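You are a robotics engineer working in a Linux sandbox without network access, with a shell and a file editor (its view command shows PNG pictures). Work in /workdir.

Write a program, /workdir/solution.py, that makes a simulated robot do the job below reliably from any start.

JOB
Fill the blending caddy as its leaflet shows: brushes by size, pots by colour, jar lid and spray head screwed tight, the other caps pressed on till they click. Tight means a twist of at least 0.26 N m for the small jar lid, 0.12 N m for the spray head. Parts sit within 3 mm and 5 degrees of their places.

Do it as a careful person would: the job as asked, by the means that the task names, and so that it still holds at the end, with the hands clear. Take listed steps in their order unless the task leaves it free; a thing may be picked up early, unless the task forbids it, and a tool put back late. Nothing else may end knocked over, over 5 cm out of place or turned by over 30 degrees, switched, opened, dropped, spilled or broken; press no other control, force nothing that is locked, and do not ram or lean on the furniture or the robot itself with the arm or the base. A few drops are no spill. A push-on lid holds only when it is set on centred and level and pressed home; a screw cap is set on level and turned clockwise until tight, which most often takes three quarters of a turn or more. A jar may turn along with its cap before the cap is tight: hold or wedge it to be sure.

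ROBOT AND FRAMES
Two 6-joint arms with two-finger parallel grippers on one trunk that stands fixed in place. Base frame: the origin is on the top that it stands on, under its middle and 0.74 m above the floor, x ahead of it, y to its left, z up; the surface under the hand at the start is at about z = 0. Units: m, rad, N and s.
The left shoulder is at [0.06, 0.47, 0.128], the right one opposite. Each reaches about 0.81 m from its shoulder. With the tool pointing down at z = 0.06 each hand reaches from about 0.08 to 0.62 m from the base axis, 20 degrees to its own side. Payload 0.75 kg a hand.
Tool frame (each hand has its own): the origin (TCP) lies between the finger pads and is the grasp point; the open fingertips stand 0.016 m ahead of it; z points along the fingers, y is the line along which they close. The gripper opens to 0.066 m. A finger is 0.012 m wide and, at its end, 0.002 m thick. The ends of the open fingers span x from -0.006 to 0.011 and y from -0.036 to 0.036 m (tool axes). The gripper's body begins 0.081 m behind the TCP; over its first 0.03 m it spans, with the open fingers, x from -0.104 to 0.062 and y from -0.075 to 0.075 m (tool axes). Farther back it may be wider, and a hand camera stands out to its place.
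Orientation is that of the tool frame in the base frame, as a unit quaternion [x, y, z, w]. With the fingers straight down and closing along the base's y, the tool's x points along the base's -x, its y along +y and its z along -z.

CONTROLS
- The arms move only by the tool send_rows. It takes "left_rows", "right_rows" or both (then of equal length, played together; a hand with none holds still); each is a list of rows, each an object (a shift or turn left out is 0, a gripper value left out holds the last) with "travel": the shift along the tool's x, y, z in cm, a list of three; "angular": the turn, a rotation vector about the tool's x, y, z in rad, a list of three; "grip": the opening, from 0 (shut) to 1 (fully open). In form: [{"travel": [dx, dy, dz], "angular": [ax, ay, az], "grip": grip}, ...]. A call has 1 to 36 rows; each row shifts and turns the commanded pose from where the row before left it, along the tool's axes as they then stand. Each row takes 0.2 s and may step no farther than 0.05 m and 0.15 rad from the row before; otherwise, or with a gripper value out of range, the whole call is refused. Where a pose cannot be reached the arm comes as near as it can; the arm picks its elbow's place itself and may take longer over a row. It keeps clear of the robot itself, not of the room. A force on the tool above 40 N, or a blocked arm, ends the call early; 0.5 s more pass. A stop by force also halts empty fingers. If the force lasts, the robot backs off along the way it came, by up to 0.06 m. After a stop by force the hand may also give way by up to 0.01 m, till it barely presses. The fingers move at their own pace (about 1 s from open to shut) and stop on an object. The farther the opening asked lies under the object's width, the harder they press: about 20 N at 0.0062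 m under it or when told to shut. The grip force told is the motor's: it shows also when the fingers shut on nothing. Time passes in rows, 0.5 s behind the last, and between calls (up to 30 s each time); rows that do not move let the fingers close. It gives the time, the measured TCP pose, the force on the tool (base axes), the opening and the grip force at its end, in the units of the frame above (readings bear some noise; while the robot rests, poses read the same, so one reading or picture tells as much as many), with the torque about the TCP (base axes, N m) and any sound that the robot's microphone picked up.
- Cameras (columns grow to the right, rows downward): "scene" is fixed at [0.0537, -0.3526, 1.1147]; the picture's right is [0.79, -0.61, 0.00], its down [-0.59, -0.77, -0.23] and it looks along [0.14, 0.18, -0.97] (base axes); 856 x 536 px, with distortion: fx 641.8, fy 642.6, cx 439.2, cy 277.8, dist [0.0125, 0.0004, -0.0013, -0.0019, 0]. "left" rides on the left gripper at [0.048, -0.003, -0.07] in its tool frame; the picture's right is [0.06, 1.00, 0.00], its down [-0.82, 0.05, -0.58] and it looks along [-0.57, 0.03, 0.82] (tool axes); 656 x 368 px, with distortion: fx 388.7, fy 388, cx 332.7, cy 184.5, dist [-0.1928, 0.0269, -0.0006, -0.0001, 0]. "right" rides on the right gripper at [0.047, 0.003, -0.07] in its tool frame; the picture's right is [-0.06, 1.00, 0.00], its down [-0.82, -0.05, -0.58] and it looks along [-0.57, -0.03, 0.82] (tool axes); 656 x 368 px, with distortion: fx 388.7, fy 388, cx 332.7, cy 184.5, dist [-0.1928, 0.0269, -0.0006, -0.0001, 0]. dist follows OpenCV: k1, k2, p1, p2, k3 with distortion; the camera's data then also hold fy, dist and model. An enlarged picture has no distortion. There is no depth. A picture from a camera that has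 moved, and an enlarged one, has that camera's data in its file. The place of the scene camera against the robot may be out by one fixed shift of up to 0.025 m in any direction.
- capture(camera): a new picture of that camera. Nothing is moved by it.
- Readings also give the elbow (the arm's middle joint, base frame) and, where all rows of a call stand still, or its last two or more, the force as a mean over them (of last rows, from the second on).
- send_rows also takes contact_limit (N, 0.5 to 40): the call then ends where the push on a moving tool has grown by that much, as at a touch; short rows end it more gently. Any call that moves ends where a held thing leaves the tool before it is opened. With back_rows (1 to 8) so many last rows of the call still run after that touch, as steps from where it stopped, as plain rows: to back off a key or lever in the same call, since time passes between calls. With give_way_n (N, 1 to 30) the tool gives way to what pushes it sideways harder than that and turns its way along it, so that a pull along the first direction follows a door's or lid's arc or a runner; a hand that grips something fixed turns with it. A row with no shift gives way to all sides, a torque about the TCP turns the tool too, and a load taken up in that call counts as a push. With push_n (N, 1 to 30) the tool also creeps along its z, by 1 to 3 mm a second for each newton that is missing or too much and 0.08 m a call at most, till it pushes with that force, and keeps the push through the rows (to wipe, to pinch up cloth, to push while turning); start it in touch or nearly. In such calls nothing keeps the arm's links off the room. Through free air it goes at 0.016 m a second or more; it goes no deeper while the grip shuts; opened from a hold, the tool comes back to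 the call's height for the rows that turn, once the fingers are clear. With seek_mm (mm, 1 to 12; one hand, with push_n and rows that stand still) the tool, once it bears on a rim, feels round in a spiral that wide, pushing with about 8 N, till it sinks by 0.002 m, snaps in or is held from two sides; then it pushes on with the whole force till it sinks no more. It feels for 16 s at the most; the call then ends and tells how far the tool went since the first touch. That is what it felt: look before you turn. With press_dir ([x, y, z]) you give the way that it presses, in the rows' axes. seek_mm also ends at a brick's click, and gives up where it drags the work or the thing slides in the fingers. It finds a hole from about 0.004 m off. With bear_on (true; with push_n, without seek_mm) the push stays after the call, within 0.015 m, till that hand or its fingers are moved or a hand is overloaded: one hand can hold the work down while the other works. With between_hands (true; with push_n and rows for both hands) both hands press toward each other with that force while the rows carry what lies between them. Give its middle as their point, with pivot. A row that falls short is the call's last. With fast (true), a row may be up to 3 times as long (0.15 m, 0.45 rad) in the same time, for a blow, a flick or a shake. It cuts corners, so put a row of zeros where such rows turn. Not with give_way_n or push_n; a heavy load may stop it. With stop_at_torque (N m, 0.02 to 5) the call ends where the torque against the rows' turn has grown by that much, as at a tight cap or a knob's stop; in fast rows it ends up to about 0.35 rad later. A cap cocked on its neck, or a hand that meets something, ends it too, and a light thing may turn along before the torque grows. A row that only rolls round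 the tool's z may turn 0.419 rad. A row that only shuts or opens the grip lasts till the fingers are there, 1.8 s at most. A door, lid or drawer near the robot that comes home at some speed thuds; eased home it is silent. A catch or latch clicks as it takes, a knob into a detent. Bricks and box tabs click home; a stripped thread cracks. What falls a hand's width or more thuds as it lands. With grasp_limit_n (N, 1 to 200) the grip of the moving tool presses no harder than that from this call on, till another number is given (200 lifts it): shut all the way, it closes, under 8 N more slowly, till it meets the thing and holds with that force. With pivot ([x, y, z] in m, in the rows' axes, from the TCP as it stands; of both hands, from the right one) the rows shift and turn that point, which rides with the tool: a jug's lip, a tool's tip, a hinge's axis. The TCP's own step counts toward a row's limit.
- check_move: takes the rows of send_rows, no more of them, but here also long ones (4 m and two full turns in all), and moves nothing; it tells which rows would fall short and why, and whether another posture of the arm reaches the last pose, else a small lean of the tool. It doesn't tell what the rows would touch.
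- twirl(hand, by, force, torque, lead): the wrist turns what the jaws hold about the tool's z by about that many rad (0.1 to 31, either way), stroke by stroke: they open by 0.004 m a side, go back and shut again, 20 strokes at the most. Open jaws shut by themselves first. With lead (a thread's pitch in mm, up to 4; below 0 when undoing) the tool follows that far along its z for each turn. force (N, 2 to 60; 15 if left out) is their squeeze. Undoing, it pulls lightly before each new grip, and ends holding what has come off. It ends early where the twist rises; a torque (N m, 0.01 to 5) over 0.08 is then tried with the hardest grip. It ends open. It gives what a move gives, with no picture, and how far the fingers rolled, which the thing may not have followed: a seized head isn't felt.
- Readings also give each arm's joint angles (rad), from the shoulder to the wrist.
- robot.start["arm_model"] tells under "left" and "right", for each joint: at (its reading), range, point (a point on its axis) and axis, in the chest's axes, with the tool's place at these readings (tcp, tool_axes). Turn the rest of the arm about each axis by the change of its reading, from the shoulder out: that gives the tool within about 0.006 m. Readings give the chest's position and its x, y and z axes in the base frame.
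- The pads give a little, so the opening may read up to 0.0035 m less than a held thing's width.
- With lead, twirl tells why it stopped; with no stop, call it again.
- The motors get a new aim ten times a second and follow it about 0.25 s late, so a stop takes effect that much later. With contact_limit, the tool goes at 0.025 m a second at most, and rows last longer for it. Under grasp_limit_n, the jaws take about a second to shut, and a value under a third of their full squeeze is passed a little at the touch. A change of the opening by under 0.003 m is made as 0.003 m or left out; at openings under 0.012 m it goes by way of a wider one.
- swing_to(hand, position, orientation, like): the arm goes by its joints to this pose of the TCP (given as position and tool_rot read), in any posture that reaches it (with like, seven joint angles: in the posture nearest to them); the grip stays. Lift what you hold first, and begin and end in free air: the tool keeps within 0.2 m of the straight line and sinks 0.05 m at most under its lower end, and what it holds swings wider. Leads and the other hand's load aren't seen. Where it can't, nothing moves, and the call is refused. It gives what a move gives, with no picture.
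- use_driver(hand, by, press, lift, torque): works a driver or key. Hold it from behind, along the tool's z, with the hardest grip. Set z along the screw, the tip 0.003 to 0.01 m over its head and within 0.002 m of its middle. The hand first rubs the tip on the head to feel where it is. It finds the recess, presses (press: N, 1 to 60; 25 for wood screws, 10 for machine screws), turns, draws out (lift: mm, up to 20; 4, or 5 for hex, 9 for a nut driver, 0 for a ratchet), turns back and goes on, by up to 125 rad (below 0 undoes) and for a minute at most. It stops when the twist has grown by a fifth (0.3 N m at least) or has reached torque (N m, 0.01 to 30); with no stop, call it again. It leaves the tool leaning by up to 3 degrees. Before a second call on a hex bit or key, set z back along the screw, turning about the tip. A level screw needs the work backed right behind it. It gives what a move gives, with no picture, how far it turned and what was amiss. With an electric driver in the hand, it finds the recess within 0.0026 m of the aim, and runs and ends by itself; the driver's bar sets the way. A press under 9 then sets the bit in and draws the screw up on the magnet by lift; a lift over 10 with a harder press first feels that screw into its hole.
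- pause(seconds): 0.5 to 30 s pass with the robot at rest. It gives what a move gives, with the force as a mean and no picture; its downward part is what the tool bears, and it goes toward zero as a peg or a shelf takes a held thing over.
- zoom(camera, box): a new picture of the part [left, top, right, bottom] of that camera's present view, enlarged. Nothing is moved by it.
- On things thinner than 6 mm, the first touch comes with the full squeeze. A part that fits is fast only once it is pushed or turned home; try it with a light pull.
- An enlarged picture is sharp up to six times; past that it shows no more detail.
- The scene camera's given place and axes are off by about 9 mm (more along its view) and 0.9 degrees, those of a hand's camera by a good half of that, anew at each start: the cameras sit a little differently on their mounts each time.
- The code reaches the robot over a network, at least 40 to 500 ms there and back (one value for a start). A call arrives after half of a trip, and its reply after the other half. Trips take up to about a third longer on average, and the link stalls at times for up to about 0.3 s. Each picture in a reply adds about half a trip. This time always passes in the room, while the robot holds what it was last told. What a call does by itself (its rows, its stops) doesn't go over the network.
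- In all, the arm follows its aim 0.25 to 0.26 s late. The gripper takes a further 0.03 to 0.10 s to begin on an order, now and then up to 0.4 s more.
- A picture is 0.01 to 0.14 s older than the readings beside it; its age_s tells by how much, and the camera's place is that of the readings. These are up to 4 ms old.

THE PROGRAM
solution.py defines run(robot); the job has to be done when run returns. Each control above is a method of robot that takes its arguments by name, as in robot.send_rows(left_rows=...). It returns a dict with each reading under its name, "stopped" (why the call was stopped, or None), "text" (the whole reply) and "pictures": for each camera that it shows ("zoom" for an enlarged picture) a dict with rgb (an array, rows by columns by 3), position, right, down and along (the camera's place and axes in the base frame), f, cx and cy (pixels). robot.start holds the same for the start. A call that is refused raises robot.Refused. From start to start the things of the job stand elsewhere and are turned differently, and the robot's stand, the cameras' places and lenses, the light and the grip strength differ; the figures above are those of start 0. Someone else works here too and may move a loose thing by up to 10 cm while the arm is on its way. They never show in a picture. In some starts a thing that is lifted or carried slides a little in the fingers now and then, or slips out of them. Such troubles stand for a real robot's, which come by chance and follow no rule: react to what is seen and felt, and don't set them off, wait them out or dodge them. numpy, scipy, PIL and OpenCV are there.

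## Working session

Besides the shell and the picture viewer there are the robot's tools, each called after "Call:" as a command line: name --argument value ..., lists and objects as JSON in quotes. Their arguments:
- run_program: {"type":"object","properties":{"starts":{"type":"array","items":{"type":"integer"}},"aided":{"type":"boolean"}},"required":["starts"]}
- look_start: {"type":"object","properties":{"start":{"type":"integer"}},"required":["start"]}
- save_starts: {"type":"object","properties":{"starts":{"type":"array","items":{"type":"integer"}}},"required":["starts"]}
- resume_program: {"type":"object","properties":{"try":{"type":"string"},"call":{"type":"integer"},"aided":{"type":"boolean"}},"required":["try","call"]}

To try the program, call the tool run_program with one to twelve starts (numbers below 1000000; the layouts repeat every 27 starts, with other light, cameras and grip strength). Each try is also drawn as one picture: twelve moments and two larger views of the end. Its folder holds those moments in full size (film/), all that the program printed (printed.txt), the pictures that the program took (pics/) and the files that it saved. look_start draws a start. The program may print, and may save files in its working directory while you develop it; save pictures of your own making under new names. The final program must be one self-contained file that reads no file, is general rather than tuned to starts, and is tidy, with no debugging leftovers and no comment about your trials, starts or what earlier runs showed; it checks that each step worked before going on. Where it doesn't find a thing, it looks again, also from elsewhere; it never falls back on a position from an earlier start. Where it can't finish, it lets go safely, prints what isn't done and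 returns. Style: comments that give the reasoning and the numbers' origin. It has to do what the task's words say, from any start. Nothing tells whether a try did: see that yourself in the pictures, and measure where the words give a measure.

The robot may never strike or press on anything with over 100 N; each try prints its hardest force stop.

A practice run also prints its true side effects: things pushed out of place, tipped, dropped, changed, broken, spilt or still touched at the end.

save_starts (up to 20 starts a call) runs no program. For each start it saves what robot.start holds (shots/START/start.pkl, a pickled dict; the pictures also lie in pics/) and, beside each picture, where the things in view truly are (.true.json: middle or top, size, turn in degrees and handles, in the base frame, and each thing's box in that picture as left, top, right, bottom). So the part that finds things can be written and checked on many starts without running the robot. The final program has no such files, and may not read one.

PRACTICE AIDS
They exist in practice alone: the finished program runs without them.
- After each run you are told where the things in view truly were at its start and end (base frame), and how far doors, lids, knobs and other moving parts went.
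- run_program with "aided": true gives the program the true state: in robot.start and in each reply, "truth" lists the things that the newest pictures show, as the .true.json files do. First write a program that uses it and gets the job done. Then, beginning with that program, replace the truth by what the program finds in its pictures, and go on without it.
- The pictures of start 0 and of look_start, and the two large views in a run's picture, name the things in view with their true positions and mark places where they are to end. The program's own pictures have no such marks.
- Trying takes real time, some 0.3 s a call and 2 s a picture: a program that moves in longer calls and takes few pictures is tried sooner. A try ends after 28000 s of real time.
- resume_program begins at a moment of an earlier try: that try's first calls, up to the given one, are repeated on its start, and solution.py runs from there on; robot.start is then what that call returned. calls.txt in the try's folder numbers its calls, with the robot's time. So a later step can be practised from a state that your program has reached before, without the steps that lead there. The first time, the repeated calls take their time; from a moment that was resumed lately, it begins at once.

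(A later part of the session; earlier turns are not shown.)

```bash
cd /workdir; cat src/70_cell.py
```

```text
# ------------------------------------------------------------------------------------------------
# The workplace: both arms, what is known about the table, and ways to look at it
# ------------------------------------------------------------------------------------------------

DOWN = turn(1, np.pi)    # fingers down, closing along y, the camera on the side of the shoulder


class Workplace:
    def __init__(self, robot):
        self.robot = robot
        self.left, self.right = self.arms = Arm(robot, 'left'), Arm(robot, 'right')
        self.caddy = None
        self.wall = -0.615      # y of the wall on the right, at its nearest until it has been seen
        # The two leaflets, as near as they may stand until they have been seen.
        self.leaflets = list(shift([[0.46, -0.26, 0], [0.46, -0.6, 0], [0.52, 0.46, 0]]) @ turn(1, LEAFLET.LEAN))
        self.parts = leaflet_parts()
        self.block = Part('block', BLOCK)
        self.stocked = False    # whether the arms are calibrated and the things on the table found
        self.clutter = None     # points on whatever else lies on the table
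        self.views = []         # the survey pictures
        self.sightings = []
        self.random = np.random.default_rng(0)

    def other(self, arm):
        return self.left if arm is self.right else self.right

    def furniture(self):
        """The fixed things in the arms' way. The towel rail belongs to the wall; the rest to the robot."""
        world = np.eye(4)
        solids = [box(world, [-1, -1.5, -1], [1.5, self.wall, 1]), box(world, [0.7, -1.5, -1], [1.5, 1.5, 1]),
                  rod([0.005, self.wall + 0.07, 0.366], [-0.5, self.wall + 0.07, 0.366], 0.01),
                  rod([0, 0, 0], [0, 0, 0.06], 0.05), rod([0, 0, 0.03], [-0.15, 0, 0.55], 0.025),
                  rod([-0.11, 0, 0.56], [-0.11, 0, 0.78], 0.09)]
        for arm in self.arms:
            solids += [box(arm.shoulder, [-0.2, -0.11, -0.128], [0, 0.11, -0.06]),
                       Solid(arm.shoulder @ shift(-0.094 * Z), [0.11, 0.11, 0.034], True),
                       Solid(arm.shoulder, [0.07, 0.07, 0.05], True)]
        return solids + [solid.at(pose) for pose in self.leaflets for solid in LEAFLET.bulk]

    def things(self, *without):
        """The caddy and the parts that stand or lie somewhere."""
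        solids = [solid.at(self.caddy) for solid in CADDY.bulk] if CADDY not in without else []
        return solids + [solid for part in (self.block, *self.parts.values()) if part not in without for solid in part.solids()]

    def obstacles(self, arm, *without):
        solids = self.furniture() + arm_solids(self.other(arm))
        if not self.stocked:
            # Until the parts are found, the whole table counts as covered up to the tallest of them.
            return solids + [box(np.eye(4), [-0.1, -0.8, 0], [0.7, 0.8, 0.115])]
        return solids + self.things(*without)

    def blockers(self, *without):
        """What may hide something in a picture. The caddy is too low for that."""
        return [solid.corners for solid in self.things(CADDY, *without)]

    def laden_space(self, part, hold, grasp, pose):
        """The room for an arm with a part in its hand. What is open at the top has to stay upright."""
        cargo = np.vstack([solid.at(grasp).balls() for solid in part.shape.bulk])
        upright = part.shape in (POT, JAR, BOTTLE, CUP, BRIDGE) and pose[2, 2] > 0.9
        return Space(hold.arm, self.obstacles(hold.arm, part), hold.width, cargo, grasp[:3, 2] if upright else None)

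    def space(self, arm, opening=0):
        """The room for an arm as it is, or with its fingers opened farther."""
        if arm.held is None:
            return Space(arm, self.obstacles(arm), max(arm.opening, opening))
        return self.laden_space(arm.held, arm.hold, arm.grasp, arm.tool @ arm.grasp)

    def move_caddy(self, pose):
        for part in self.parts.values():
            if part.seated and part.pose is not None:
                part.pose = pose @ inverse(self.caddy) @ part.pose
        self.caddy = pose

    @contextlib.contextmanager
    def imagined(self, poses=(), parked=None):
        """For planning: some parts elsewhere, or an arm out of the way."""
        poses = dict(poses)
        before = {part: part.pose for part in poses}, parked and parked.readings
        for part, pose in poses.items():
            part.pose = pose
        if parked:
            parked.readings = self.parking(parked) - parked.offsets
        try:
            yield
        finally:
            for part, pose in before[0].items():
                part.pose = pose
            if parked:
                parked.readings = before[1]

    def go(self, arm, angles, opening=None):
        """Take an arm through free air to a posture."""
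        margin = 0.012 if self.stocked else 0.025
        arm.follow(*self.space(arm, opening or 0).route(arm.angles, angles, margin), opening=opening)

    def parking(self, arm):
        """Out of the other arm's way, in front of its own shoulder."""
        return arm.angles_for(shift([0.34, 0.48 if arm is self.left else -0.46, 0.34]) @ DOWN)

    def park(self, arm):
        if span(arm.angles, self.parking(arm)) > 0.05:
            self.go(arm, self.parking(arm))

    def picture(self, arm):
        return View(self.robot.capture(camera=arm.name)['pictures'][arm.name], arm)

    def viewpoints(self, arm, targets, distances, tilts):
        """Random free postures that aim the arm's camera at one of some points, from within a range
        of distances and of tilts from plumb (deg)."""
        distance, tilt, side, roll = self.random.uniform([distances[0], tilts[0], 0, 0],
                                                         [distances[1], tilts[1], 360, 360], (4000, 4)).T
        cameras = (shift(self.random.choice(targets, len(side))) @ turn(2, side * DEG) @ turn(1, np.pi - tilt * DEG)
                   @ turn(2, roll * DEG) @ shift(-distance[:, None] * Z))
        angles = arm.angles_for(cameras @ inverse(arm.mount))
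        with self.imagined(parked=self.other(arm)):
            free = self.space(arm, FULL_OPENING).room(angles) > 0.028
        return angles[free & (arm.ease(angles) > 0.3) & (cameras[:, 0, 3] > 0)]

    def tour(self, arm, postures):
        """Pictures from these postures, the nearest first. Open fingers hide the least."""
        postures = list(postures)
        if postures:
            self.park(self.other(arm))
        while postures:
            try:
                self.go(arm, postures.pop(np.argmin(span(np.array(postures), arm.angles))), FULL_OPENING)
            except Trouble as trouble:
                print(f'A picture is left out: {trouble}.')
            else:
                yield self.picture(arm)

    def look_over(self, places, count, distances):
        """Pictures that together show these places as often and as closely as so many can."""
        pools = [self.viewpoints(arm, places, distances, (0, 45)) for arm in self.arms]
        worth = []
        for arm, pool in zip(self.arms, pools):
            cameras = arm.tool_at(pool) @ arm.mount
            arm.lens.pose = np.eye(4)
            rays = cameras[:, None, :3, 3] - places
            shown = arm.lens.shows(arm.lens.pixels(moved(inverse(cameras), places))[0])
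            worth.append(shown * np.minimum(distances[0] * rays[..., 2] / length(rays) ** 2, 0.8))
        postures, worth, need, chosen = np.vstack(pools), np.vstack(worth), np.ones(len(places)), []
        for _ in range(min(count, len(postures))):
            chosen.append(np.argmax(worth @ need))
            need *= 1 - 0.8 * worth[chosen[-1]]
            worth[span(postures, postures[chosen[-1]]) < 0.06] = 0
        chosen = np.array(chosen, int)
        tours = {self.left: chosen[chosen < len(pools[0])], self.right: chosen[chosen >= len(pools[0])]}
        return [view for arm, indices in tours.items() for view in self.tour(arm, postures[indices])]

    def survey(self):
        """Pictures of the whole table from above, leaving out where the arms and the leaflet stand."""
        places = grid(*(np.arange(low + 0.04, high, 0.04) for low, high in zip(*TABLE)), [0])
        x, y, _ = places.T
        return self.look_over(places[((x > 0.16) | (abs(y) < 0.36)) & ((x < 0.56) | (y > -0.3))], 24, (0.3, 0.42))

    def calibrate(self):
        """Look at the caddy from many postures of each arm, and work out how the readings are off."""
        self.views = self.survey()
        for arm in self.arms:
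            arm.white = table_colour([view for view in self.views if view.arm is arm])
        guesses = sorted(((*search_caddy(view), view) for view in self.views), key=lambda guess: -guess[0])
        for _, self.caddy, view in guesses:
            if self.note(view, 0.036):
                break
        else:
            raise Trouble('the caddy is not in sight')
        others = [other for other in self.views if other is not view]
        for arm, count in ((self.right, 11), (self.left, 7)):
            pool = self.viewpoints(arm, self.caddy[None, :3, 3], (0.21, 0.3), (0, 48))
            # Postures as unlike each other as can be.
            chosen = [pool[np.argmin(span(pool, arm.angles))]]
            while len(chosen) < count:
                apart = length((pool[:, None] - np.array(chosen)) * [2, 1.5, 1.5, 1, 1.5, 0.5]).min(1)
                chosen.append(pool[apart.argmax()])
            for view in self.tour(arm, chosen):
                self.views.append(view)
                self.note(view, 0.144 if sum(one.arm is arm for one in self.sightings) < 3 else 0.048)
        for view in others:
            view.place()
            self.note(view, 0.024)
        for view in self.views:
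            view.place()

    def note(self, view, slack):
        """Add a picture to the calibration if it shows the caddy, with the camera's aim off by up to slack."""
        fit = sight_caddy(view, self.caddy, slack)
        if fit is not None:
            self.sightings.append(Sighting(view, fit))
            self.caddy = adjust(self.arms, self.sightings, self.caddy)
        return fit is not None

    def identify(self, relief, parts, bar=0.25):
        """Give some parts the poses at which they match best; no two share a place. It tells which were found."""
        caddy, others = CADDY.bulk[0].at(self.caddy), self.furniture() + self.things(CADDY, *parts)
        off_caddy = relief.beside([caddy], 5 * MM)
        floors = [(0, off_caddy & relief.beside(others, 5 * MM), 16),
                  (CADDY.TOP, ~off_caddy & relief.beside(others, CADDY.TOP + 5 * MM), 4)]
        guesses = {shape: [guess for height, allowed, count in floors
                           for guess in relief.guesses(shape, shift(height * Z) @ shape.attitudes, allowed, count)]
                   for shape in {part.shape for part in parts}}
        if SPRAY_HEAD in guesses and self.block.pose is not None:
            guesses[SPRAY_HEAD].append((1, self.block.pose @ shift(BLOCK.top * Z)))
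        candidates, found = [], []
        for part in parts:
            unmoved = [] if part.pose is None else [(1, part.pose)]
            candidates += matches(relief.views, part, guesses[part.shape] + unmoved, self.blockers(*parts))
        for merit, part, pose in sorted(candidates, key=lambda match: -match[0]):
            if merit > bar and part not in found:
                solids = [solid.at(pose) for solid in part.shape.bulk]
                if not any(overlap(solids, other.solids()) for other in found):
                    part.pose, part.lost = pose, False
                    found.append(part)
        return found

    def take_stock(self):
        """Find the leaflets and all parts in the survey pictures."""
        right, left = find_leaflet(self.views, -0.6, -0.27), find_leaflet(self.views, 0.43, 0.6)
        # The left one is out of the survey's sight if it stands farther left than 0.57 m.
        self.leaflets = (self.leaflets[:2] if right is None else [right]) + [
            shift([0.52, 0.57, 0]) @ turn(1, LEAFLET.LEAN) if left is None else left]
        relief, nearest, self.wall = Relief(self.views, *TABLE), self.wall, TABLE[0][1]
        self.identify(relief, [self.block])
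        self.identify(relief, list(self.parts.values()))
        # The brushes' rack stands by the wall, the last one's middle at least 0.035 m from it.
        self.wall = relief.wall(min([nearest] + [spot(part.pose, 0.11 * Z)[1] - 0.035 for part in self.parts.values()
                                                 if isinstance(part.shape, Brush) and not part.lost]))
        self.clutter = relief.clutter(self.things())
        self.stocked = True
        self.find_mouth()

    def search(self, part):
        """Look for a part round where it was last, and then all over the table. Its neighbours
        are looked for too: they may have been moved, and must not be mistaken for it."""
        loose = [other for other in self.parts.values() if other is part or not other.seated]
        if part.pose is not None:
            centre = part.pose[:3, 3] * [1, 1, 0] + part.shape.top / 2 * part.pose[:3, 2] * [1, 1, 0]
            places = centre + grid(*[np.linspace(-0.11, 0.11, 7)] * 2, [0])
            relief = Relief(self.look_over(places, 8, (0.25, 0.38)), centre[:2] - 0.16, centre[:2] + 0.16)
            near = [other for other in loose if other.pose is not None and abs(other.pose[:2, 3] - centre[:2]).max() < 0.2]
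            self.identify(relief, near, 0.3)
        if part.lost:
            self.identify(Relief(self.survey(), *TABLE), loose)
        self.find_mouth()
        if part.lost:
            raise Trouble(f'the {part.name} is nowhere to be seen')

    def find_mouth(self):
        """A lying overcap looks the same both ways round from above; seen along it, its mouth is dark."""
        part = self.parts['overcap']
        if part.lost or part.seated:
            return
        middle, axis = spot(part.pose, part.shape.top / 2 * Z), part.pose[:3, 2]
        choices = []
        for arm in self.arms:
            pool = self.viewpoints(arm, middle[None], (0.15, 0.3), (25, 55))
            eyes = (arm.tool_at(pool) @ arm.mount)[:, :3, 3]
            rays = middle + np.linspace(0.1, 1, 20)[:, None, None] * (eyes - middle)
            clear = np.all([solid.distance(rays) > 0.01 for solid in self.things(part)], (0, 1))
            worth = abs(unit(eyes - middle) @ axis) + clear - 0.2 * span(pool, arm.angles)
            choices += [(worth.max(), arm, pool[worth.argmax()])] if len(pool) else []
        views = [view for _, arm, posture in sorted(choices, key=lambda one: -one[0])[:1] for view in self.tour(arm, [posture])]
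        if views:
            poses = part.pose @ part.shape.doubles
            part.pose = poses[likeness(views, part, poses).argmax()]
```

```bash
cd /workdir; cat src/80_hands.py
```

```text
# ------------------------------------------------------------------------------------------------
# Choosing how to hold a part and where to put it meanwhile
# ------------------------------------------------------------------------------------------------

BACK_OFF = 55 * MM          # from here the hand camera shows a part whole, between the open fingers
LIFT = 35 * MM              # how far a part is raised over what it stood on or in, before it travels
GAPS = 7 * MM, 4 * MM, 2.5 * MM    # between each open finger and the part: as a rule, and in tight places
EASY = 4                    # the merit of an access with some 5 mm of room, well within reach


class Hold:
    """How an arm holds a part: the tool's pose in the part's frame (while planning, a stack of
    them), the width between the pads, and how far the fingers open for it."""

    def __init__(self, arm, pose, width, gap, cost=0):
        self.arm, self.pose, self.width, self.gap, self.cost = arm, pose, width, gap, cost
        self.opening = min(width + 2 * gap, FULL_OPENING)

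    def at(self, pose):
        return Hold(self.arm, pose, self.width, self.gap)


class Move:
    """A hold that suits both ends of a part's way, with the merit of each and the arm's ease at the goal."""

    def __init__(self, hold, take, leave, ease):
        self.hold, self.take, self.leave, self.ease = hold, take, leave, ease


def with_stroke(merit):
    """The merit of each spin for a screw cap, which needs room to be turned from there."""
    stroke = sum(np.cumprod([np.roll(merit > 0, way * step, -1) for step in (1, 2, 3, 4)], 0).sum(0) for way in (-1, 1))
    return np.where((merit > 0) & (stroke > 1), merit + 0.4 * stroke, -9)


class Planner(Workplace):

    def seat_of(self, part):
        return self.caddy @ part.seat

    def over_seat(self, part, pose):
        return length((pose - self.seat_of(part))[:2, 3]) < 4 * MM and pose[2, 2] > 0.99

    def lift_for(self, part, pose):
        """How far straight up a part has to go from a pose: out of its seat, or out of the block."""
        return LIFT + (part.gates[0] if self.over_seat(part, pose) else -part.shape.bottom * max(pose[2, 2], 0))

    def later(self, part):
        """Where the parts before this one will be when its turn has come."""
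        earlier = itertools.takewhile(lambda other: other is not part, self.parts.values())
        return {other: self.seat_of(other) for other in earlier if not other.seated}

    def access(self, part, hold, pose):
        """How good it is to take or leave a part at a pose (under 0: impossible), for each of its
        spins, and the postures there: backed off along the fingers, at the part, and raised."""
        arm, lift = hold.arm, self.lift_for(part, pose)
        tools = pose @ turn(2, part.shape.spins) @ hold.pose[..., None, :, :]
        stations = np.stack([tools @ shift(-BACK_OFF * Z), tools @ shift(-BACK_OFF / 2 * Z), tools,
                             shift(lift / 2 * Z) @ tools, shift(lift * Z) @ tools], -3)
        angles = arm.angles_for(stations)
        angles[~(abs(np.diff(angles, axis=-2)).max((-2, -1)) < 0.45)] = np.nan
        with self.imagined(parked=self.other(arm)):
            space = Space(arm, self.obstacles(arm, part), hold.opening)
        room = space.room(angles[..., 2, :], floor=False)
        room[room > MM] = space.room(angles[room > MM], floor=False).min(-1)
        lean = np.arccos(np.clip(-tools[..., 2, 2], -1, 1))
        off_centre = length(spot(hold.pose, PAD)[..., None, :2])
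        merit = (2 + np.minimum(room / 0.012, 1) + np.minimum(room / 0.004, 1) + arm.ease(angles).min(-1)
                 - 0.5 * lean ** 2 - off_centre / 0.08 - hold.cost)
        return np.where(room > MM, merit, -9), angles[..., ::2, :]

    def takes(self, part, seating=False):
        """The holds in which a part can be taken from where it is, each with its access. Only a
        shape's first kind of hold is firm enough for seating it."""
        found = []
        for arm, (kind, (poses, width)) in itertools.product(self.arms, enumerate(part.shape.holds[:1 if seating else None])):
            for rank, gap in enumerate(GAPS):
                hold = Hold(arm, poses, width, gap, 0.6 * (kind > 0) + 0.4 * rank)
                merit, angles = self.access(part, hold, part.pose)
                usable = merit.max(1) > 0
                if usable.any():
                    hold.pose = poses[usable]
                    found.append((hold, merit[usable], angles[usable]))
                if merit.max() > EASY:
                    break
        return found

    def best_take(self, part):
        return max([merit.max() for _, merit, _ in self.takes(part)], default=0)

    def plan(self, part, takes, goal):
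        """The best move of a part to a goal in one of these holds, or None."""
        ranked = []
        for hold, take, here in takes:
            arm = hold.arm
            leave, there = self.access(part, hold, goal)
            worth = with_stroke(leave) if part.vessel and self.over_seat(part, goal) else leave
            # A hold is worth more if the camera sees the part's lower end in it, and looks down.
            arm.lens.pose = arm.mount
            rows = arm.lens.pixels(spot(inverse(hold.pose), part.shape.bottom * Z))[0][:, 1]
            sight = 1.5 * (abs(rows / arm.lens.size[1] - 0.5) < 0.45) - 0.5 * (hold.pose @ arm.mount)[:, 2, 2]
            merit = (take[:, :, None] + worth[:, None] + sight[:, None, None] - 0.3 * span(here[:, :, None, 0], arm.angles)
                     - 0.8 * span(here[:, :, None, 2], there[:, None, :, 2]))
            merit = np.where((take[:, :, None] > 0) & (worth[:, None] > 0), merit, 0)
            for which, first, second in zip(*np.unravel_index(np.argsort(-merit, None)[:3], merit.shape)):
                if merit[which, first, second] > 0:
                    move = Move(hold.at(turn(2, part.shape.spins[first]) @ hold.pose[which]), take[which, first],
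                                leave[which, second], arm.ease(there[which, second, 1]))
                    ranked.append((merit[which, first, second], move, here[which, first, 2], there[which, second, 2]))
        for _, move, start, end in sorted(ranked, key=lambda one: -one[0])[:4]:
            arm = move.hold.arm
            with self.imagined(parked=self.other(arm)), contextlib.suppress(Trouble):
                self.laden_space(part, move.hold, inverse(move.hold.pose), part.pose).route(start, end)
                return move
        return None

    def stopovers(self, part, near):
        """The poses at free places on the table, the most promising place first: within easy reach
        of the right arm, which the caddy is nearer to, and of the arm that is near."""
        with self.imagined(self.later(part)):
            solids = self.furniture() + self.things(part)
        solids += self.things(part)
        places = grid(np.arange(0.04, 0.56, 0.01), np.arange(-0.5, 0.2, 0.01), [0])
        free = np.min([solid.distance(places + 0.01 * Z) for solid in solids]
                      + [cKDTree(self.clutter).query(places[:, :2])[0] - 0.01], 0) - part.shape.radius
        tall = np.min([solid.distance(places + 0.15 * Z) for solid in solids], 0)
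        right, other = (length(places - arm.shoulder[:3, 3]) for arm in (self.right, near))
        merit = (np.minimum(free, 0.05) + 0.3 * np.minimum(tall, 0.16) - 0.2 * np.maximum(right - 0.5, 0)
                 - 0.2 * np.maximum(other - 0.52, 0) - np.maximum(0.27 - right, 0))
        merit[free < 0.012 - 0.7 * part.shape.bottom] = -9
        for _ in range(10):
            best = merit.argmax()
            if merit[best] > -9:
                merit[length(places - places[best]) < 0.04] = -9
                yield shift(places[best]) @ part.shape.rests

    def plan_relay(self, part):
        """A move to a pose from which a part can be taken to its seat when its turn has come, and that pose."""
        takes, found = self.takes(part), []
        if not takes:
            raise Trouble(f'neither hand can get at the {part.name}')
        near = max(takes, key=lambda take: take[1].max())[0].arm
        # A brush's stopover is its own socket, in which it is then turned.
        places = [self.seat_of(part) @ yaws(15, 180)[1:]] if isinstance(part.shape, Brush) else self.stopovers(part, near)
        for count, stops in enumerate(places):
            for stop in stops:
                move = self.plan(part, takes, stop)
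                if move is None:
                    continue
                with self.imagined({**self.later(part), part: stop}):
                    onward = self.plan(part, self.takes(part, True), self.seat_of(part))
                if onward is not None:
                    lacking = np.maximum([min(EASY, move.take) - move.leave, EASY - onward.take, 0.5 - onward.ease], 0).sum()
                    found.append((lacking, move, stop))
                    if not lacking:
                        return move, stop
            if found and count >= 2:
                break
        if not found:
            raise Trouble(f'there is no way to bring the {part.name} within reach')
        return min(found, key=lambda one: one[0])[1:]


# ------------------------------------------------------------------------------------------------
# Taking a part and putting it down
# ------------------------------------------------------------------------------------------------

RESTING = 3.3 * MM      # a hand that lags this far behind its command presses with some 5 N
DEEPEST = -9 * MM       # lower than this under its goal, the fingers would meet what the part should


def pinched(grasp, hold):
    """The fingers push a part to their middle and square to them; it can only slide and swing."""
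    slip = untwist(shift(-PAD) @ grasp @ hold @ shift(PAD)) * [0, 1, 0, 1, 0, 1]
    return shift(PAD) @ twist(slip) @ shift(-PAD) @ inverse(hold)


class Hands(Planner):

    def sight_part(self, view, part):
        """Measure a part afresh. It rests on something, so its height and tilt are nearly known."""
        shape = part.shape
        frame, spread = resting_freedom(shape, part.pose)
        slides = np.arange(-12, 13, 1.5) * MM
        yaws = [0] if part.pose[2, 2] > 0.99 and shape is not BRIDGE else slides[::2] / shape.reach
        fit = fit_around([view], shape, part.pose, frame, grid([0], [0], yaws, slides, slides, [0]), spread,
                         self.blockers(part))
        if merit_of(fit, [view], part) < 0.2:
            part.lost = True
            raise Trouble(f'the {part.name} is not where it was')
        return fit.pose

    def take(self, part, hold):
        """Look at a part from close by, and shut the fingers on it."""
        arm = hold.arm
        if len(part.shape.spins) > 2:
            # A round part has no front, so its y may as well be the line that the fingers close along.
            spin = turn(2, heading(hold.pose[:3, 1]) - np.pi / 2)
            part.pose, hold = part.pose @ spin, hold.at(inverse(spin) @ hold.pose)
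        self.park(self.other(arm))
        self.go(arm, arm.angles_for(part.pose @ hold.pose @ shift(-BACK_OFF * Z)), hold.opening)
        part.pose, arm.hold = self.sight_part(self.picture(arm), part), hold
        tool = part.pose @ hold.pose
        arm.follow(arm.line(tool @ shift(-0.03 * Z), tool @ shift(-9 * MM * Z)), speed=0.7)
        for back in (6, 3, 0, 0, 0):
            arm.guide(tool @ shift(-back * MM * Z))
            if not back and length((arm.tool - tool)[:3, 3]) < 1.3 * MM:
                break
        arm.grip(0)
        if not arm.holds_its_width():
            raise Trouble(f'the fingers closed to {arm.opening / MM:.0f} mm on the {part.name}')
        arm.held, arm.grasp = part, pinched(inverse(arm.tool) @ part.pose, hold.pose)
        arm.first_grasp, arm.origin, part.pose = arm.grasp, part.pose, None
        return arm

    def lift(self, arm):
        arm.follow(arm.line(shift(self.lift_for(arm.held, arm.tool @ arm.grasp) * Z) @ arm.tool), speed=0.6)

    def sight_held(self, arm, view):
        """Measure how a part sits in the fingers. It may have slid or swung, but not toward a finger."""
        shape = arm.held.shape
        if shape is OVERCAP:
            shape = Squeezed(shape, min((arm.opening + 0.5 * MM) / arm.hold.width, 1))
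        slides = np.arange(-9, 10, 1.5) * MM
        fit = fit_around([view], shape, view.tool @ arm.first_grasp, view.tool @ shift(PAD),
                         grid([0], np.arange(-24, 25, 2) * DEG, [0], slides, [0], slides),
                         np.r_[np.minimum([0.015, 0.025, 0.015], MM / arm.held.shape.reach), MM, 0.4 * MM, MM])
        arm.grasp = inverse(view.tool) @ fit.pose

    def sight_caddy(self, arm, view):
        """The caddy as seen from where the hand is, which also takes out what calibration left.
        A picture that shows little of it is good for this place only."""
        fit = Fit([view], CADDY, self.caddy, [1e-4, 1e-4, 0.004, 1.2 * MM, 1.2 * MM, 0.4 * MM], (6, 4, 3, 2),
                  blockers=self.blockers() + [solid.corners for solid in arm.cargo()], frame=shift(view.tool[:3, 3] * [1, 1, 0]))
        if fit.count > 35:
            self.move_caddy(fit.pose)
        return fit.pose if fit.count > 15 else self.caddy

    def tool_for(self, arm, goal):
        """The tool pose, nearest to the present one, at which the held part is at the goal."""
        shape, now = arm.held.shape, arm.tool @ arm.grasp
        if len(shape.spins) > 2:
            goal = shift(goal[:3, 3] - now[:3, 3]) @ about(now[:3, 3], swing(now[:3, 2], goal[:3, 2])) @ now
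        else:
            goals = goal @ turn(2, shape.spins)
            goal = goals[np.argmax(goals[:, :3, 0] @ now[:3, 0])]
        return goal @ inverse(arm.grasp)

    def carry(self, arm, goal):
        """Bring the held part over its goal."""
        merit, angles = self.access(arm.held, arm.hold.at(inverse(arm.grasp)), goal)
        if merit.max() < 0:
            merit, angles = self.access(arm.held, arm.hold, goal)
        if merit.max() < 0:
            raise Trouble(f'the {arm.held.name} cannot be put down as it is held')
        worth = np.maximum(merit, with_stroke(merit)) if arm.held.vessel else merit
        self.go(arm, angles[np.argmax(np.where(merit > 0, worth - 0.8 * span(angles[:, 2], arm.angles), -99)), 2])

    def descend(self, arm, tool, touch):
        """Lower the held part in short steps till it rests on something, which it may from the height
        touch on. It tells how high over its goal it has stayed; at DEEPEST it has met nothing."""
        start = min(arm.tool[2, 3] - tool[2, 3], touch + 8 * MM)
        way = arm.line(shift(start * Z) @ tool)
        if span(way[0], way[-1]) > 6 * MM:
            arm.follow(way, speed=0.5, free=False)
        for height in np.arange(start - 2 * MM, DEEPEST - RESTING, -2 * MM):
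            lag = arm.guide(shift(height * Z) @ tool, touching=height < touch)
            if height < touch and lag > RESTING:
                arm.guide(shift((height + lag) * Z) @ tool, touching=True)
                return height + lag
        return DEEPEST

    def back_off(self, arm):
        """Open the fingers and draw them back, as far as there is room."""
        arm.grip(arm.hold.opening)
        arm.hold = None
        tools = arm.tool @ shift(-np.linspace(0, BACK_OFF, 12)[:, None] * Z)
        room = self.space(arm).room(arm.angles_for(tools), floor=False)
        count = np.cumprod(room > np.clip(room[0], -0.02, 0) - 3 * MM).sum()
        if count > 1:
            arm.follow(arm.line(tools[count - 1]), speed=0.7)

    def release(self, arm, pose):
        arm.held.pose, arm.held = pose, None
        self.back_off(arm)

    def put_down(self, arm, stop):
        self.carry(arm, stop)
        self.sight_held(arm, self.picture(arm))
        self.descend(arm, self.tool_for(arm, stop), 4 * MM)
        self.release(arm, stop)

    def set_aside(self, arm):
        """Put the held part on the table, or failing that, back where it came from."""
        part, hold = arm.held, arm.hold.at(inverse(arm.grasp))
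        stops = itertools.chain.from_iterable(self.stopovers(part, arm))
        self.put_down(arm, next((stop for stop in stops if self.access(part, hold, stop)[0].max() > 0), arm.origin))

    def relay(self, part, move, stop):
        arm = self.take(part, move.hold)
        self.lift(arm)
        self.put_down(arm, stop)

    def fetch(self, part):
        """Take a part in a hold that it can be seated in, by way of a stopover if need be. With the
        arm nearly stretched, its aim scatters too much for the caddy's holes."""
        move = self.plan(part, self.takes(part, True), self.seat_of(part))
        if move is None or move.ease < 0.5 and len(part.shape.rests):
            try:
                relay = self.plan_relay(part)
            except Trouble:
                if move is None:
                    raise
            else:
                self.relay(part, *relay)
                move = self.plan(part, self.takes(part, True), self.seat_of(part))
        if move is None:
            raise Trouble(f'the {part.name} cannot be brought to its place')
        return self.take(part, move.hold)
```

```bash
cd /workdir; cat src/90_job.py
```

```text
# ------------------------------------------------------------------------------------------------
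# Seating parts, pressing caps on and screwing them tight
# ------------------------------------------------------------------------------------------------

# Where to try next, around the aim, if a part has landed on a rim. Holes are 1 mm wider than parts.
NUDGES = np.vstack([0 * Z, 0 * Z, 1.3 * MM * circle(5)[[0, 2, 4, 1, 3]], 2.6 * MM * circle(7)[[0, 3, 6, 2, 5, 1, 4]]])
FOOT_HOLD = 4 * MM * Z     # the TCP on a vessel's axis when the fingertips reach 20 mm up from its foot
ROLL = 130 * DEG           # one stroke of the wrist


class Unscrewed(Trouble):
    """A cap has come up without its vessel."""


def downward(force):
    return np.r_[-force * Z, 0, 0, 0]


def clicked(arm):
    return 'snap' in arm.heard or 'click' in arm.heard


class Fitter(Hands):

    def aim(self, arm, seat):
        """One picture shows the held part and the caddy. It gives the tool pose for a seat in it."""
        view = self.picture(arm)
        self.sight_held(arm, view)
        return self.tool_for(arm, self.sight_caddy(arm, view) @ seat)

    def press(self, arm, tool):
        """Push a cap down, harder and harder, till it clicks. That takes 8 to 12 N if it is centred."""
        for force in (8, 13, 18):
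            if not clicked(arm):
                arm.guide(shift((arm.tool - tool)[2, 3] * Z) @ tool, touching=True, load=downward(force))
        arm.guide(shift((arm.tool - tool)[2, 3] * Z) @ tool, touching=True)
        arm.held.snaps = not clicked(arm)

    def settle(self, arm, tool, touch):
        """Lower the held part till it rests, and tell whether it is in."""
        part = arm.held
        height = self.descend(arm, tool, touch)
        if part.snaps and height < part.gates[-1] + 3 * MM:
            self.press(arm, tool)
            return not part.snaps
        return DEEPEST < height < part.rest

    def insert(self, arm, seat):
        """Lower the held part through its gates. If it lands on a rim, raise it, look again and aim a little aside."""
        part, arm.heard = arm.held, ''
        slender = isinstance(part.shape, Brush)
        for nudge in NUDGES[:7 if slender else None]:
            tool = shift(nudge) @ self.aim(arm, seat)
            # A brush's length is seen less exactly.
            if self.settle(arm, tool, part.gates[0] + (5 if slender else 1) * MM):
                return
            if not slender and 0 < (arm.tool - tool)[2, 3] < part.gates[-1] + 3 * MM:
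                # Feeling round for the way in overshoots about as far as it had to go.
                arm.seek()
                tool = shift((arm.tool - tool)[:3, 3] * [0.5, 0.5, 0]) @ tool
                if self.settle(arm, tool, (arm.tool - tool)[2, 3]):
                    return
            arm.follow(arm.line(shift((part.gates[0] + LIFT) * Z) @ tool), speed=0.5)
        raise Trouble(f'the {part.name} does not go in')

    def put_down(self, arm, stop):
        if not self.over_seat(arm.held, stop):
            return super().put_down(arm, stop)
        seat = inverse(self.caddy) @ stop
        self.carry(arm, stop)
        self.insert(arm, seat)
        self.release(arm, self.caddy @ seat)

    def run_down(self, arm):
        """Turn a cap clockwise on a vessel in its well, pressing lightly, stroke by stroke."""
        cap, base = arm.held, arm.tool
        centre, middle = (base @ arm.grasp)[:3, 3], 24
        turns = np.arange(-middle, middle + 1) * 5 * DEG
        angles = arm.angles_for(about(centre, turn(2, turns)) @ base)
        opening = arm.hold.width + 10 * MM
        free = Space(arm, self.obstacles(arm, self.parts[cap.vessel]), opening).room(angles) > 4 * MM
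        smooth = abs(np.diff(angles, axis=0)).max(1) < 0.3
        first = middle + int(np.cumprod(free[middle + 1:] & smooth[middle:]).sum())
        last = middle - int(np.cumprod(free[middle - 1::-1] & smooth[middle - 1::-1]).sum())
        if first - last < 4:
            raise Trouble(f'there is no room to turn the {cap.name}')
        at, turned, sunk = middle, 0, 0
        thread = max(centre[2] - self.seat_of(cap)[2, 3], 0)    # if the hand sinks more, it has slid down the cap

        def poses(indices):
            return shift(sunk * Z) @ about(centre, turn(2, turns[indices])) @ base

        # By 330 degrees the thread has surely taken, and the vessel begins to turn along.
        while turned < 330 * DEG:
            if at > last:
                arm.follow(arm.line(*poses(np.arange(at, last - 1, -1))), speed=0.5, free=False, load=downward(7))
                turned, sunk = turned + turns[at] - turns[last], max((arm.tool - base)[2, 3], -thread)
                arm.guide(poses(last), touching=True)
            at = first if turned < 330 * DEG else middle
            arm.grip(opening)
            arm.follow(arm.line(*poses(np.arange(last, at + 1))))
            arm.guide(poses(at))
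            arm.guide(poses(at))
            arm.grip(0)
            if not arm.holds_its_width():
                raise Trouble(f'the fingers lost the {cap.name}')

    @contextlib.contextmanager
    def joined(self, arm):
        """Take the held cap and its vessel for one part. If the other hand then finds no vessel
        under the cap, the thread has not taken, and they are two again."""
        cap, hold, grasp, origin = arm.held, arm.hold, arm.grasp, arm.origin
        if not cap.vessel:
            yield
            return
        vessel, apart, lower = self.parts[cap.vessel], dict(vars(cap)), shift(-CAPPED[cap.shape].height * Z)
        cap.join(vessel)
        arm.hold, arm.origin, vessel.pose = hold.at(inverse(lower) @ hold.pose), vessel.pose, None
        arm.first_grasp = arm.grasp = grasp @ lower
        try:
            yield
        except Unscrewed:
            vars(cap).update(apart)
            arm.hold, arm.first_grasp, arm.grasp, arm.origin = hold, grasp, grasp, origin
            vessel.pose, vessel.lost, vessel.seated = self.seat_of(vessel), True, False
            raise

    def meeting(self, arm, helper):
        """Postures in which one hand holds a vessel about level and the other is ready to take its foot."""
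        side = np.sign(helper.shoulder[1, 3])
        x, y, z, yaw, tilt, spin = grid([0.3, 0.36, 0.42], [-0.04, 0.04], [0.26, 0.33], [-20, 0, 20],
                                        [80, 90, 100], np.arange(12) * 30).T
        vessels = shift(np.c_[x, y, z]) @ turn(2, yaw * DEG) @ turn(0, side * tilt * DEG) @ turn(2, spin * DEG)
        holding = arm.angles_for(vessels @ inverse(arm.grasp))
        # The helper's wrist rolls round the vessel's axis, so any roll will do to begin with.
        ready = solve_angles(inverse(helper.base) @ vessels @ shift(FOOT_HOLD - BACK_OFF * Z))
        ready[:, 5] = -ROLL / 2
        with self.imagined(parked=helper):
            room = self.space(arm).room(holding)
        with self.imagined(parked=arm):
            stroke = ready[:, None] + np.linspace(0, ROLL, 5)[:, None] * np.eye(6)[5]
            room = np.minimum(room, self.space(helper, FULL_OPENING).room(stroke).min(1))
        merit = np.where(room > 0.015, arm.ease(holding) + helper.ease(ready) + np.minimum(ready[:, 4], 0.8)
                         - 0.5 * span(holding, arm.angles), -9)
        best = merit.argmax()
        if merit[best] == -9:
            raise Trouble('there is no room for the hands to meet')
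        return holding[best], ready[best]

    def sight_foot(self, helper, vessel, pose):
        """The two arms disagree by up to 5 mm, so the helper looks for itself."""
        fit = Fit([self.picture(helper)], vessel.shape, pose, [0.004, 0.004, 1e-4, 3 * MM, 3 * MM, 2 * MM],
                  (25, 14, 9, 5, 3, 2))
        return fit.pose if fit.share > 0.4 else pose

    def centre_on_foot(self, helper, pose):
        """Put the open fingers round the foot of a vessel, along its axis."""
        now = helper.tool
        tool = shift(spot(pose, FOOT_HOLD) - now[:3, 3]) @ about(now[:3, 3], swing(now[:3, 2], pose[:3, 2])) @ now
        tool = tool @ shift(-MM * X)    # a little toward the middle of the pads
        if length((tool - now)[:3, 3]) > 0.02:
            helper.follow(helper.line(tool @ shift(-0.03 * Z), tool @ shift(-6 * MM * Z)), speed=0.7)
            helper.guide(tool @ shift(-3 * MM * Z))
        helper.guide(tool)
        helper.guide(tool)

    def twist_tight(self, arm, helper):
        """Roll the held vessel against its cap in steps. It tells the greatest lasting twist.

        The moment read includes the wrist's friction, which is measured with open fingers first.
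        A running thread bumps every 30 degrees, so only a twist that lasts that long counts.
        """
        vessel, lasting = arm.held, [0]
        pose = self.sight_foot(helper, vessel, arm.tool @ arm.grasp)
        helper.hold = Hold(helper, None, vessel.shape.foot, FULL_OPENING)
        self.centre_on_foot(helper, pose)
        for _ in range(6):
            pose = self.sight_foot(helper, vessel, pose)
            self.centre_on_foot(helper, pose)
            friction = np.mean([helper.roll(0.06) for _ in range(3)][1:])
            helper.grip(0)
            if not helper.holds_its_width():
                raise (Unscrewed if helper.opening < 6 * MM else Trouble)(f'the {helper.name} hand found no foot to hold')
            twists, done = [0, 0], False
            while helper.readings[5] < ROLL / 2 and not done:
                twists.append(helper.roll(0.13) - friction)
                lasting.append(max(np.median(twists[-4:]), min(twists[-2:]) - 0.05))
                # From about 0.15 N m over the twist asked, the cap rolls out of the other hand.
                done = lasting[-1] > vessel.tight + 0.09 or np.sum(np.array(lasting) > vessel.tight + 0.04) > 5
            helper.roll(-0.03)
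            if done:
                break
            helper.grip(FULL_OPENING)
            helper.roll(-ROLL / 2 - helper.readings[5])
        self.back_off(helper)
        return max(lasting)

    def tighten(self, arm):
        """A vessel turns along in its well long before its cap is tight. So it is lifted out by
        the cap, the other hand takes its foot and twists it tight, and it is put back."""
        helper, vessel = self.other(arm), arm.held
        arm.follow(arm.line(shift((CADDY.TOP - CADDY.FLOOR + LIFT) * Z) @ arm.tool), speed=0.5)
        with self.joined(arm):
            self.sight_held(arm, self.picture(arm))
            holding, ready = self.meeting(arm, helper)
            self.go(arm, holding)
            self.go(helper, ready, FULL_OPENING)
            # The twist read is up to a fifth too high.
            if self.twist_tight(arm, helper) < 1.2 * vessel.tight:
                raise Trouble(f'the {vessel.name} does not get tight')
        vessel.tight = 0
        self.park(helper)
        self.carry(arm, self.seat_of(vessel))
        self.insert(arm, vessel.seat)


# ------------------------------------------------------------------------------------------------
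# The job
# ------------------------------------------------------------------------------------------------

ATTEMPTS = 6


class Job(Fitter):

    def is_home(self, part):
        """Whether a part is done with and in its seat, as near as a picture tells (about 2 mm)."""
        off = inverse(self.seat_of(part)) @ part.pose
        facing = np.cos(heading(off[:3, 0]) - part.shape.spins).max()
        return (not part.tight and not part.snaps and length(off[:3, 3]) < 6 * MM
                and min(off[2, 2], facing) > np.cos(8 * DEG))

    def sight_seated(self, arm, part):
        """Look whether a part has stayed in its seat as the fingers left it."""
        view = self.picture(arm)
        fit = Fit([view], part.shape, part.pose, [0.02, 0.02, 0.05, 2 * MM, 2 * MM, MM], (10, 6, 3, 2),
                  blockers=self.blockers(part))
        part.pose = fit.pose
        if merit_of(fit, [view], part) < 0.2 or not self.is_home(part):
            part.lost = True
            raise Trouble(f'the {part.name} is not seen in its seat')

    def install(self, part):
        if not self.is_home(part):
            arm = self.fetch(part)
            # What is taken in its seat isn't pulled out: a cap may be half fast, and a brush only needs turning.
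            if not self.over_seat(part, arm.origin):
                self.lift(arm)
                self.carry(arm, self.seat_of(part))
            self.insert(arm, part.seat)
            if part.vessel:
                self.run_down(arm)
            if part.tight:
                self.tighten(arm)
            self.release(arm, self.seat_of(part))
            self.sight_seated(arm, part)
        part.seated = True

    def stage(self, part):
        """The brushes will stand 0.2 m high. What they would cut off is moved out beforehand."""
        with self.imagined(self.later(part)):
            late = self.best_take(part)
        if len(part.shape.rests) and late < EASY and self.best_take(part) > late + 0.3:
            self.relay(part, *self.plan_relay(part))

    def recover(self):
        """After trouble, find out what the hands hold, and free them."""
        for arm in self.arms:
            if arm.hold is not None:
                arm.take_hold()
            if arm.held is not None and not arm.holds_its_width():
                part, pose = arm.held, arm.tool @ arm.grasp
                part.pose = pose if self.over_seat(part, pose) else shift(pose[:3, 3] * [1, 1, 0]) @ part.shape.attitudes[0]
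                part.lost, arm.held = True, None
            if arm.held is None and arm.hold is not None:
                self.back_off(arm)
        for arm in self.arms:
            if arm.held is not None:
                with contextlib.suppress(Trouble):
                    self.lift(arm)
                self.park(self.other(arm))
                self.set_aside(arm)

    def attempt(self, step, part):
        """Try a step with a part, and tell whether it went without trouble."""
        try:
            if part.lost:
                self.search(part)
            step(part)
            return True
        except (Trouble, self.robot.Refused) as trouble:
            print(f'Trouble: {trouble}.')
            self.free_hands()
            return False

    def free_hands(self):
        for _ in range(ATTEMPTS):
            try:
                return self.recover()
            except (Trouble, self.robot.Refused) as trouble:
                print(f'Trouble: {trouble}.')
        raise Trouble('the hands cannot be freed')

    def to_do(self):
        return [part for part in self.parts.values() if not part.seated]

    def prepare(self):
        self.calibrate()
        self.take_stock()
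        for part in self.parts.values():
            if part.lost:
                self.search(part)

    def fill(self):
        for part in self.to_do():
            any(self.attempt(self.stage, part) for _ in range(3))
        attempts = collections.Counter()
        while self.to_do():
            part = self.to_do()[0]
            if attempts[part] == ATTEMPTS:
                raise Trouble(f'{ATTEMPTS} attempts with the {part.name} have failed')
            attempts[part] += 1
            self.attempt(self.install, part)

    def withdraw(self):
        """Leave both hands clear."""
        for arm in self.arms:
            with contextlib.suppress(Trouble, self.robot.Refused):
                self.park(arm)


def run(robot):
    job = Job(robot)
    try:
        job.prepare()
        job.fill()
    except (Trouble, robot.Refused) as trouble:
        print(f'Giving up: {trouble}.')
    job.withdraw()
    missing = [part.name for part in job.to_do()]
    print('Not done: ' + ', '.join(missing) + '.' if missing else 'The caddy is filled.')
```

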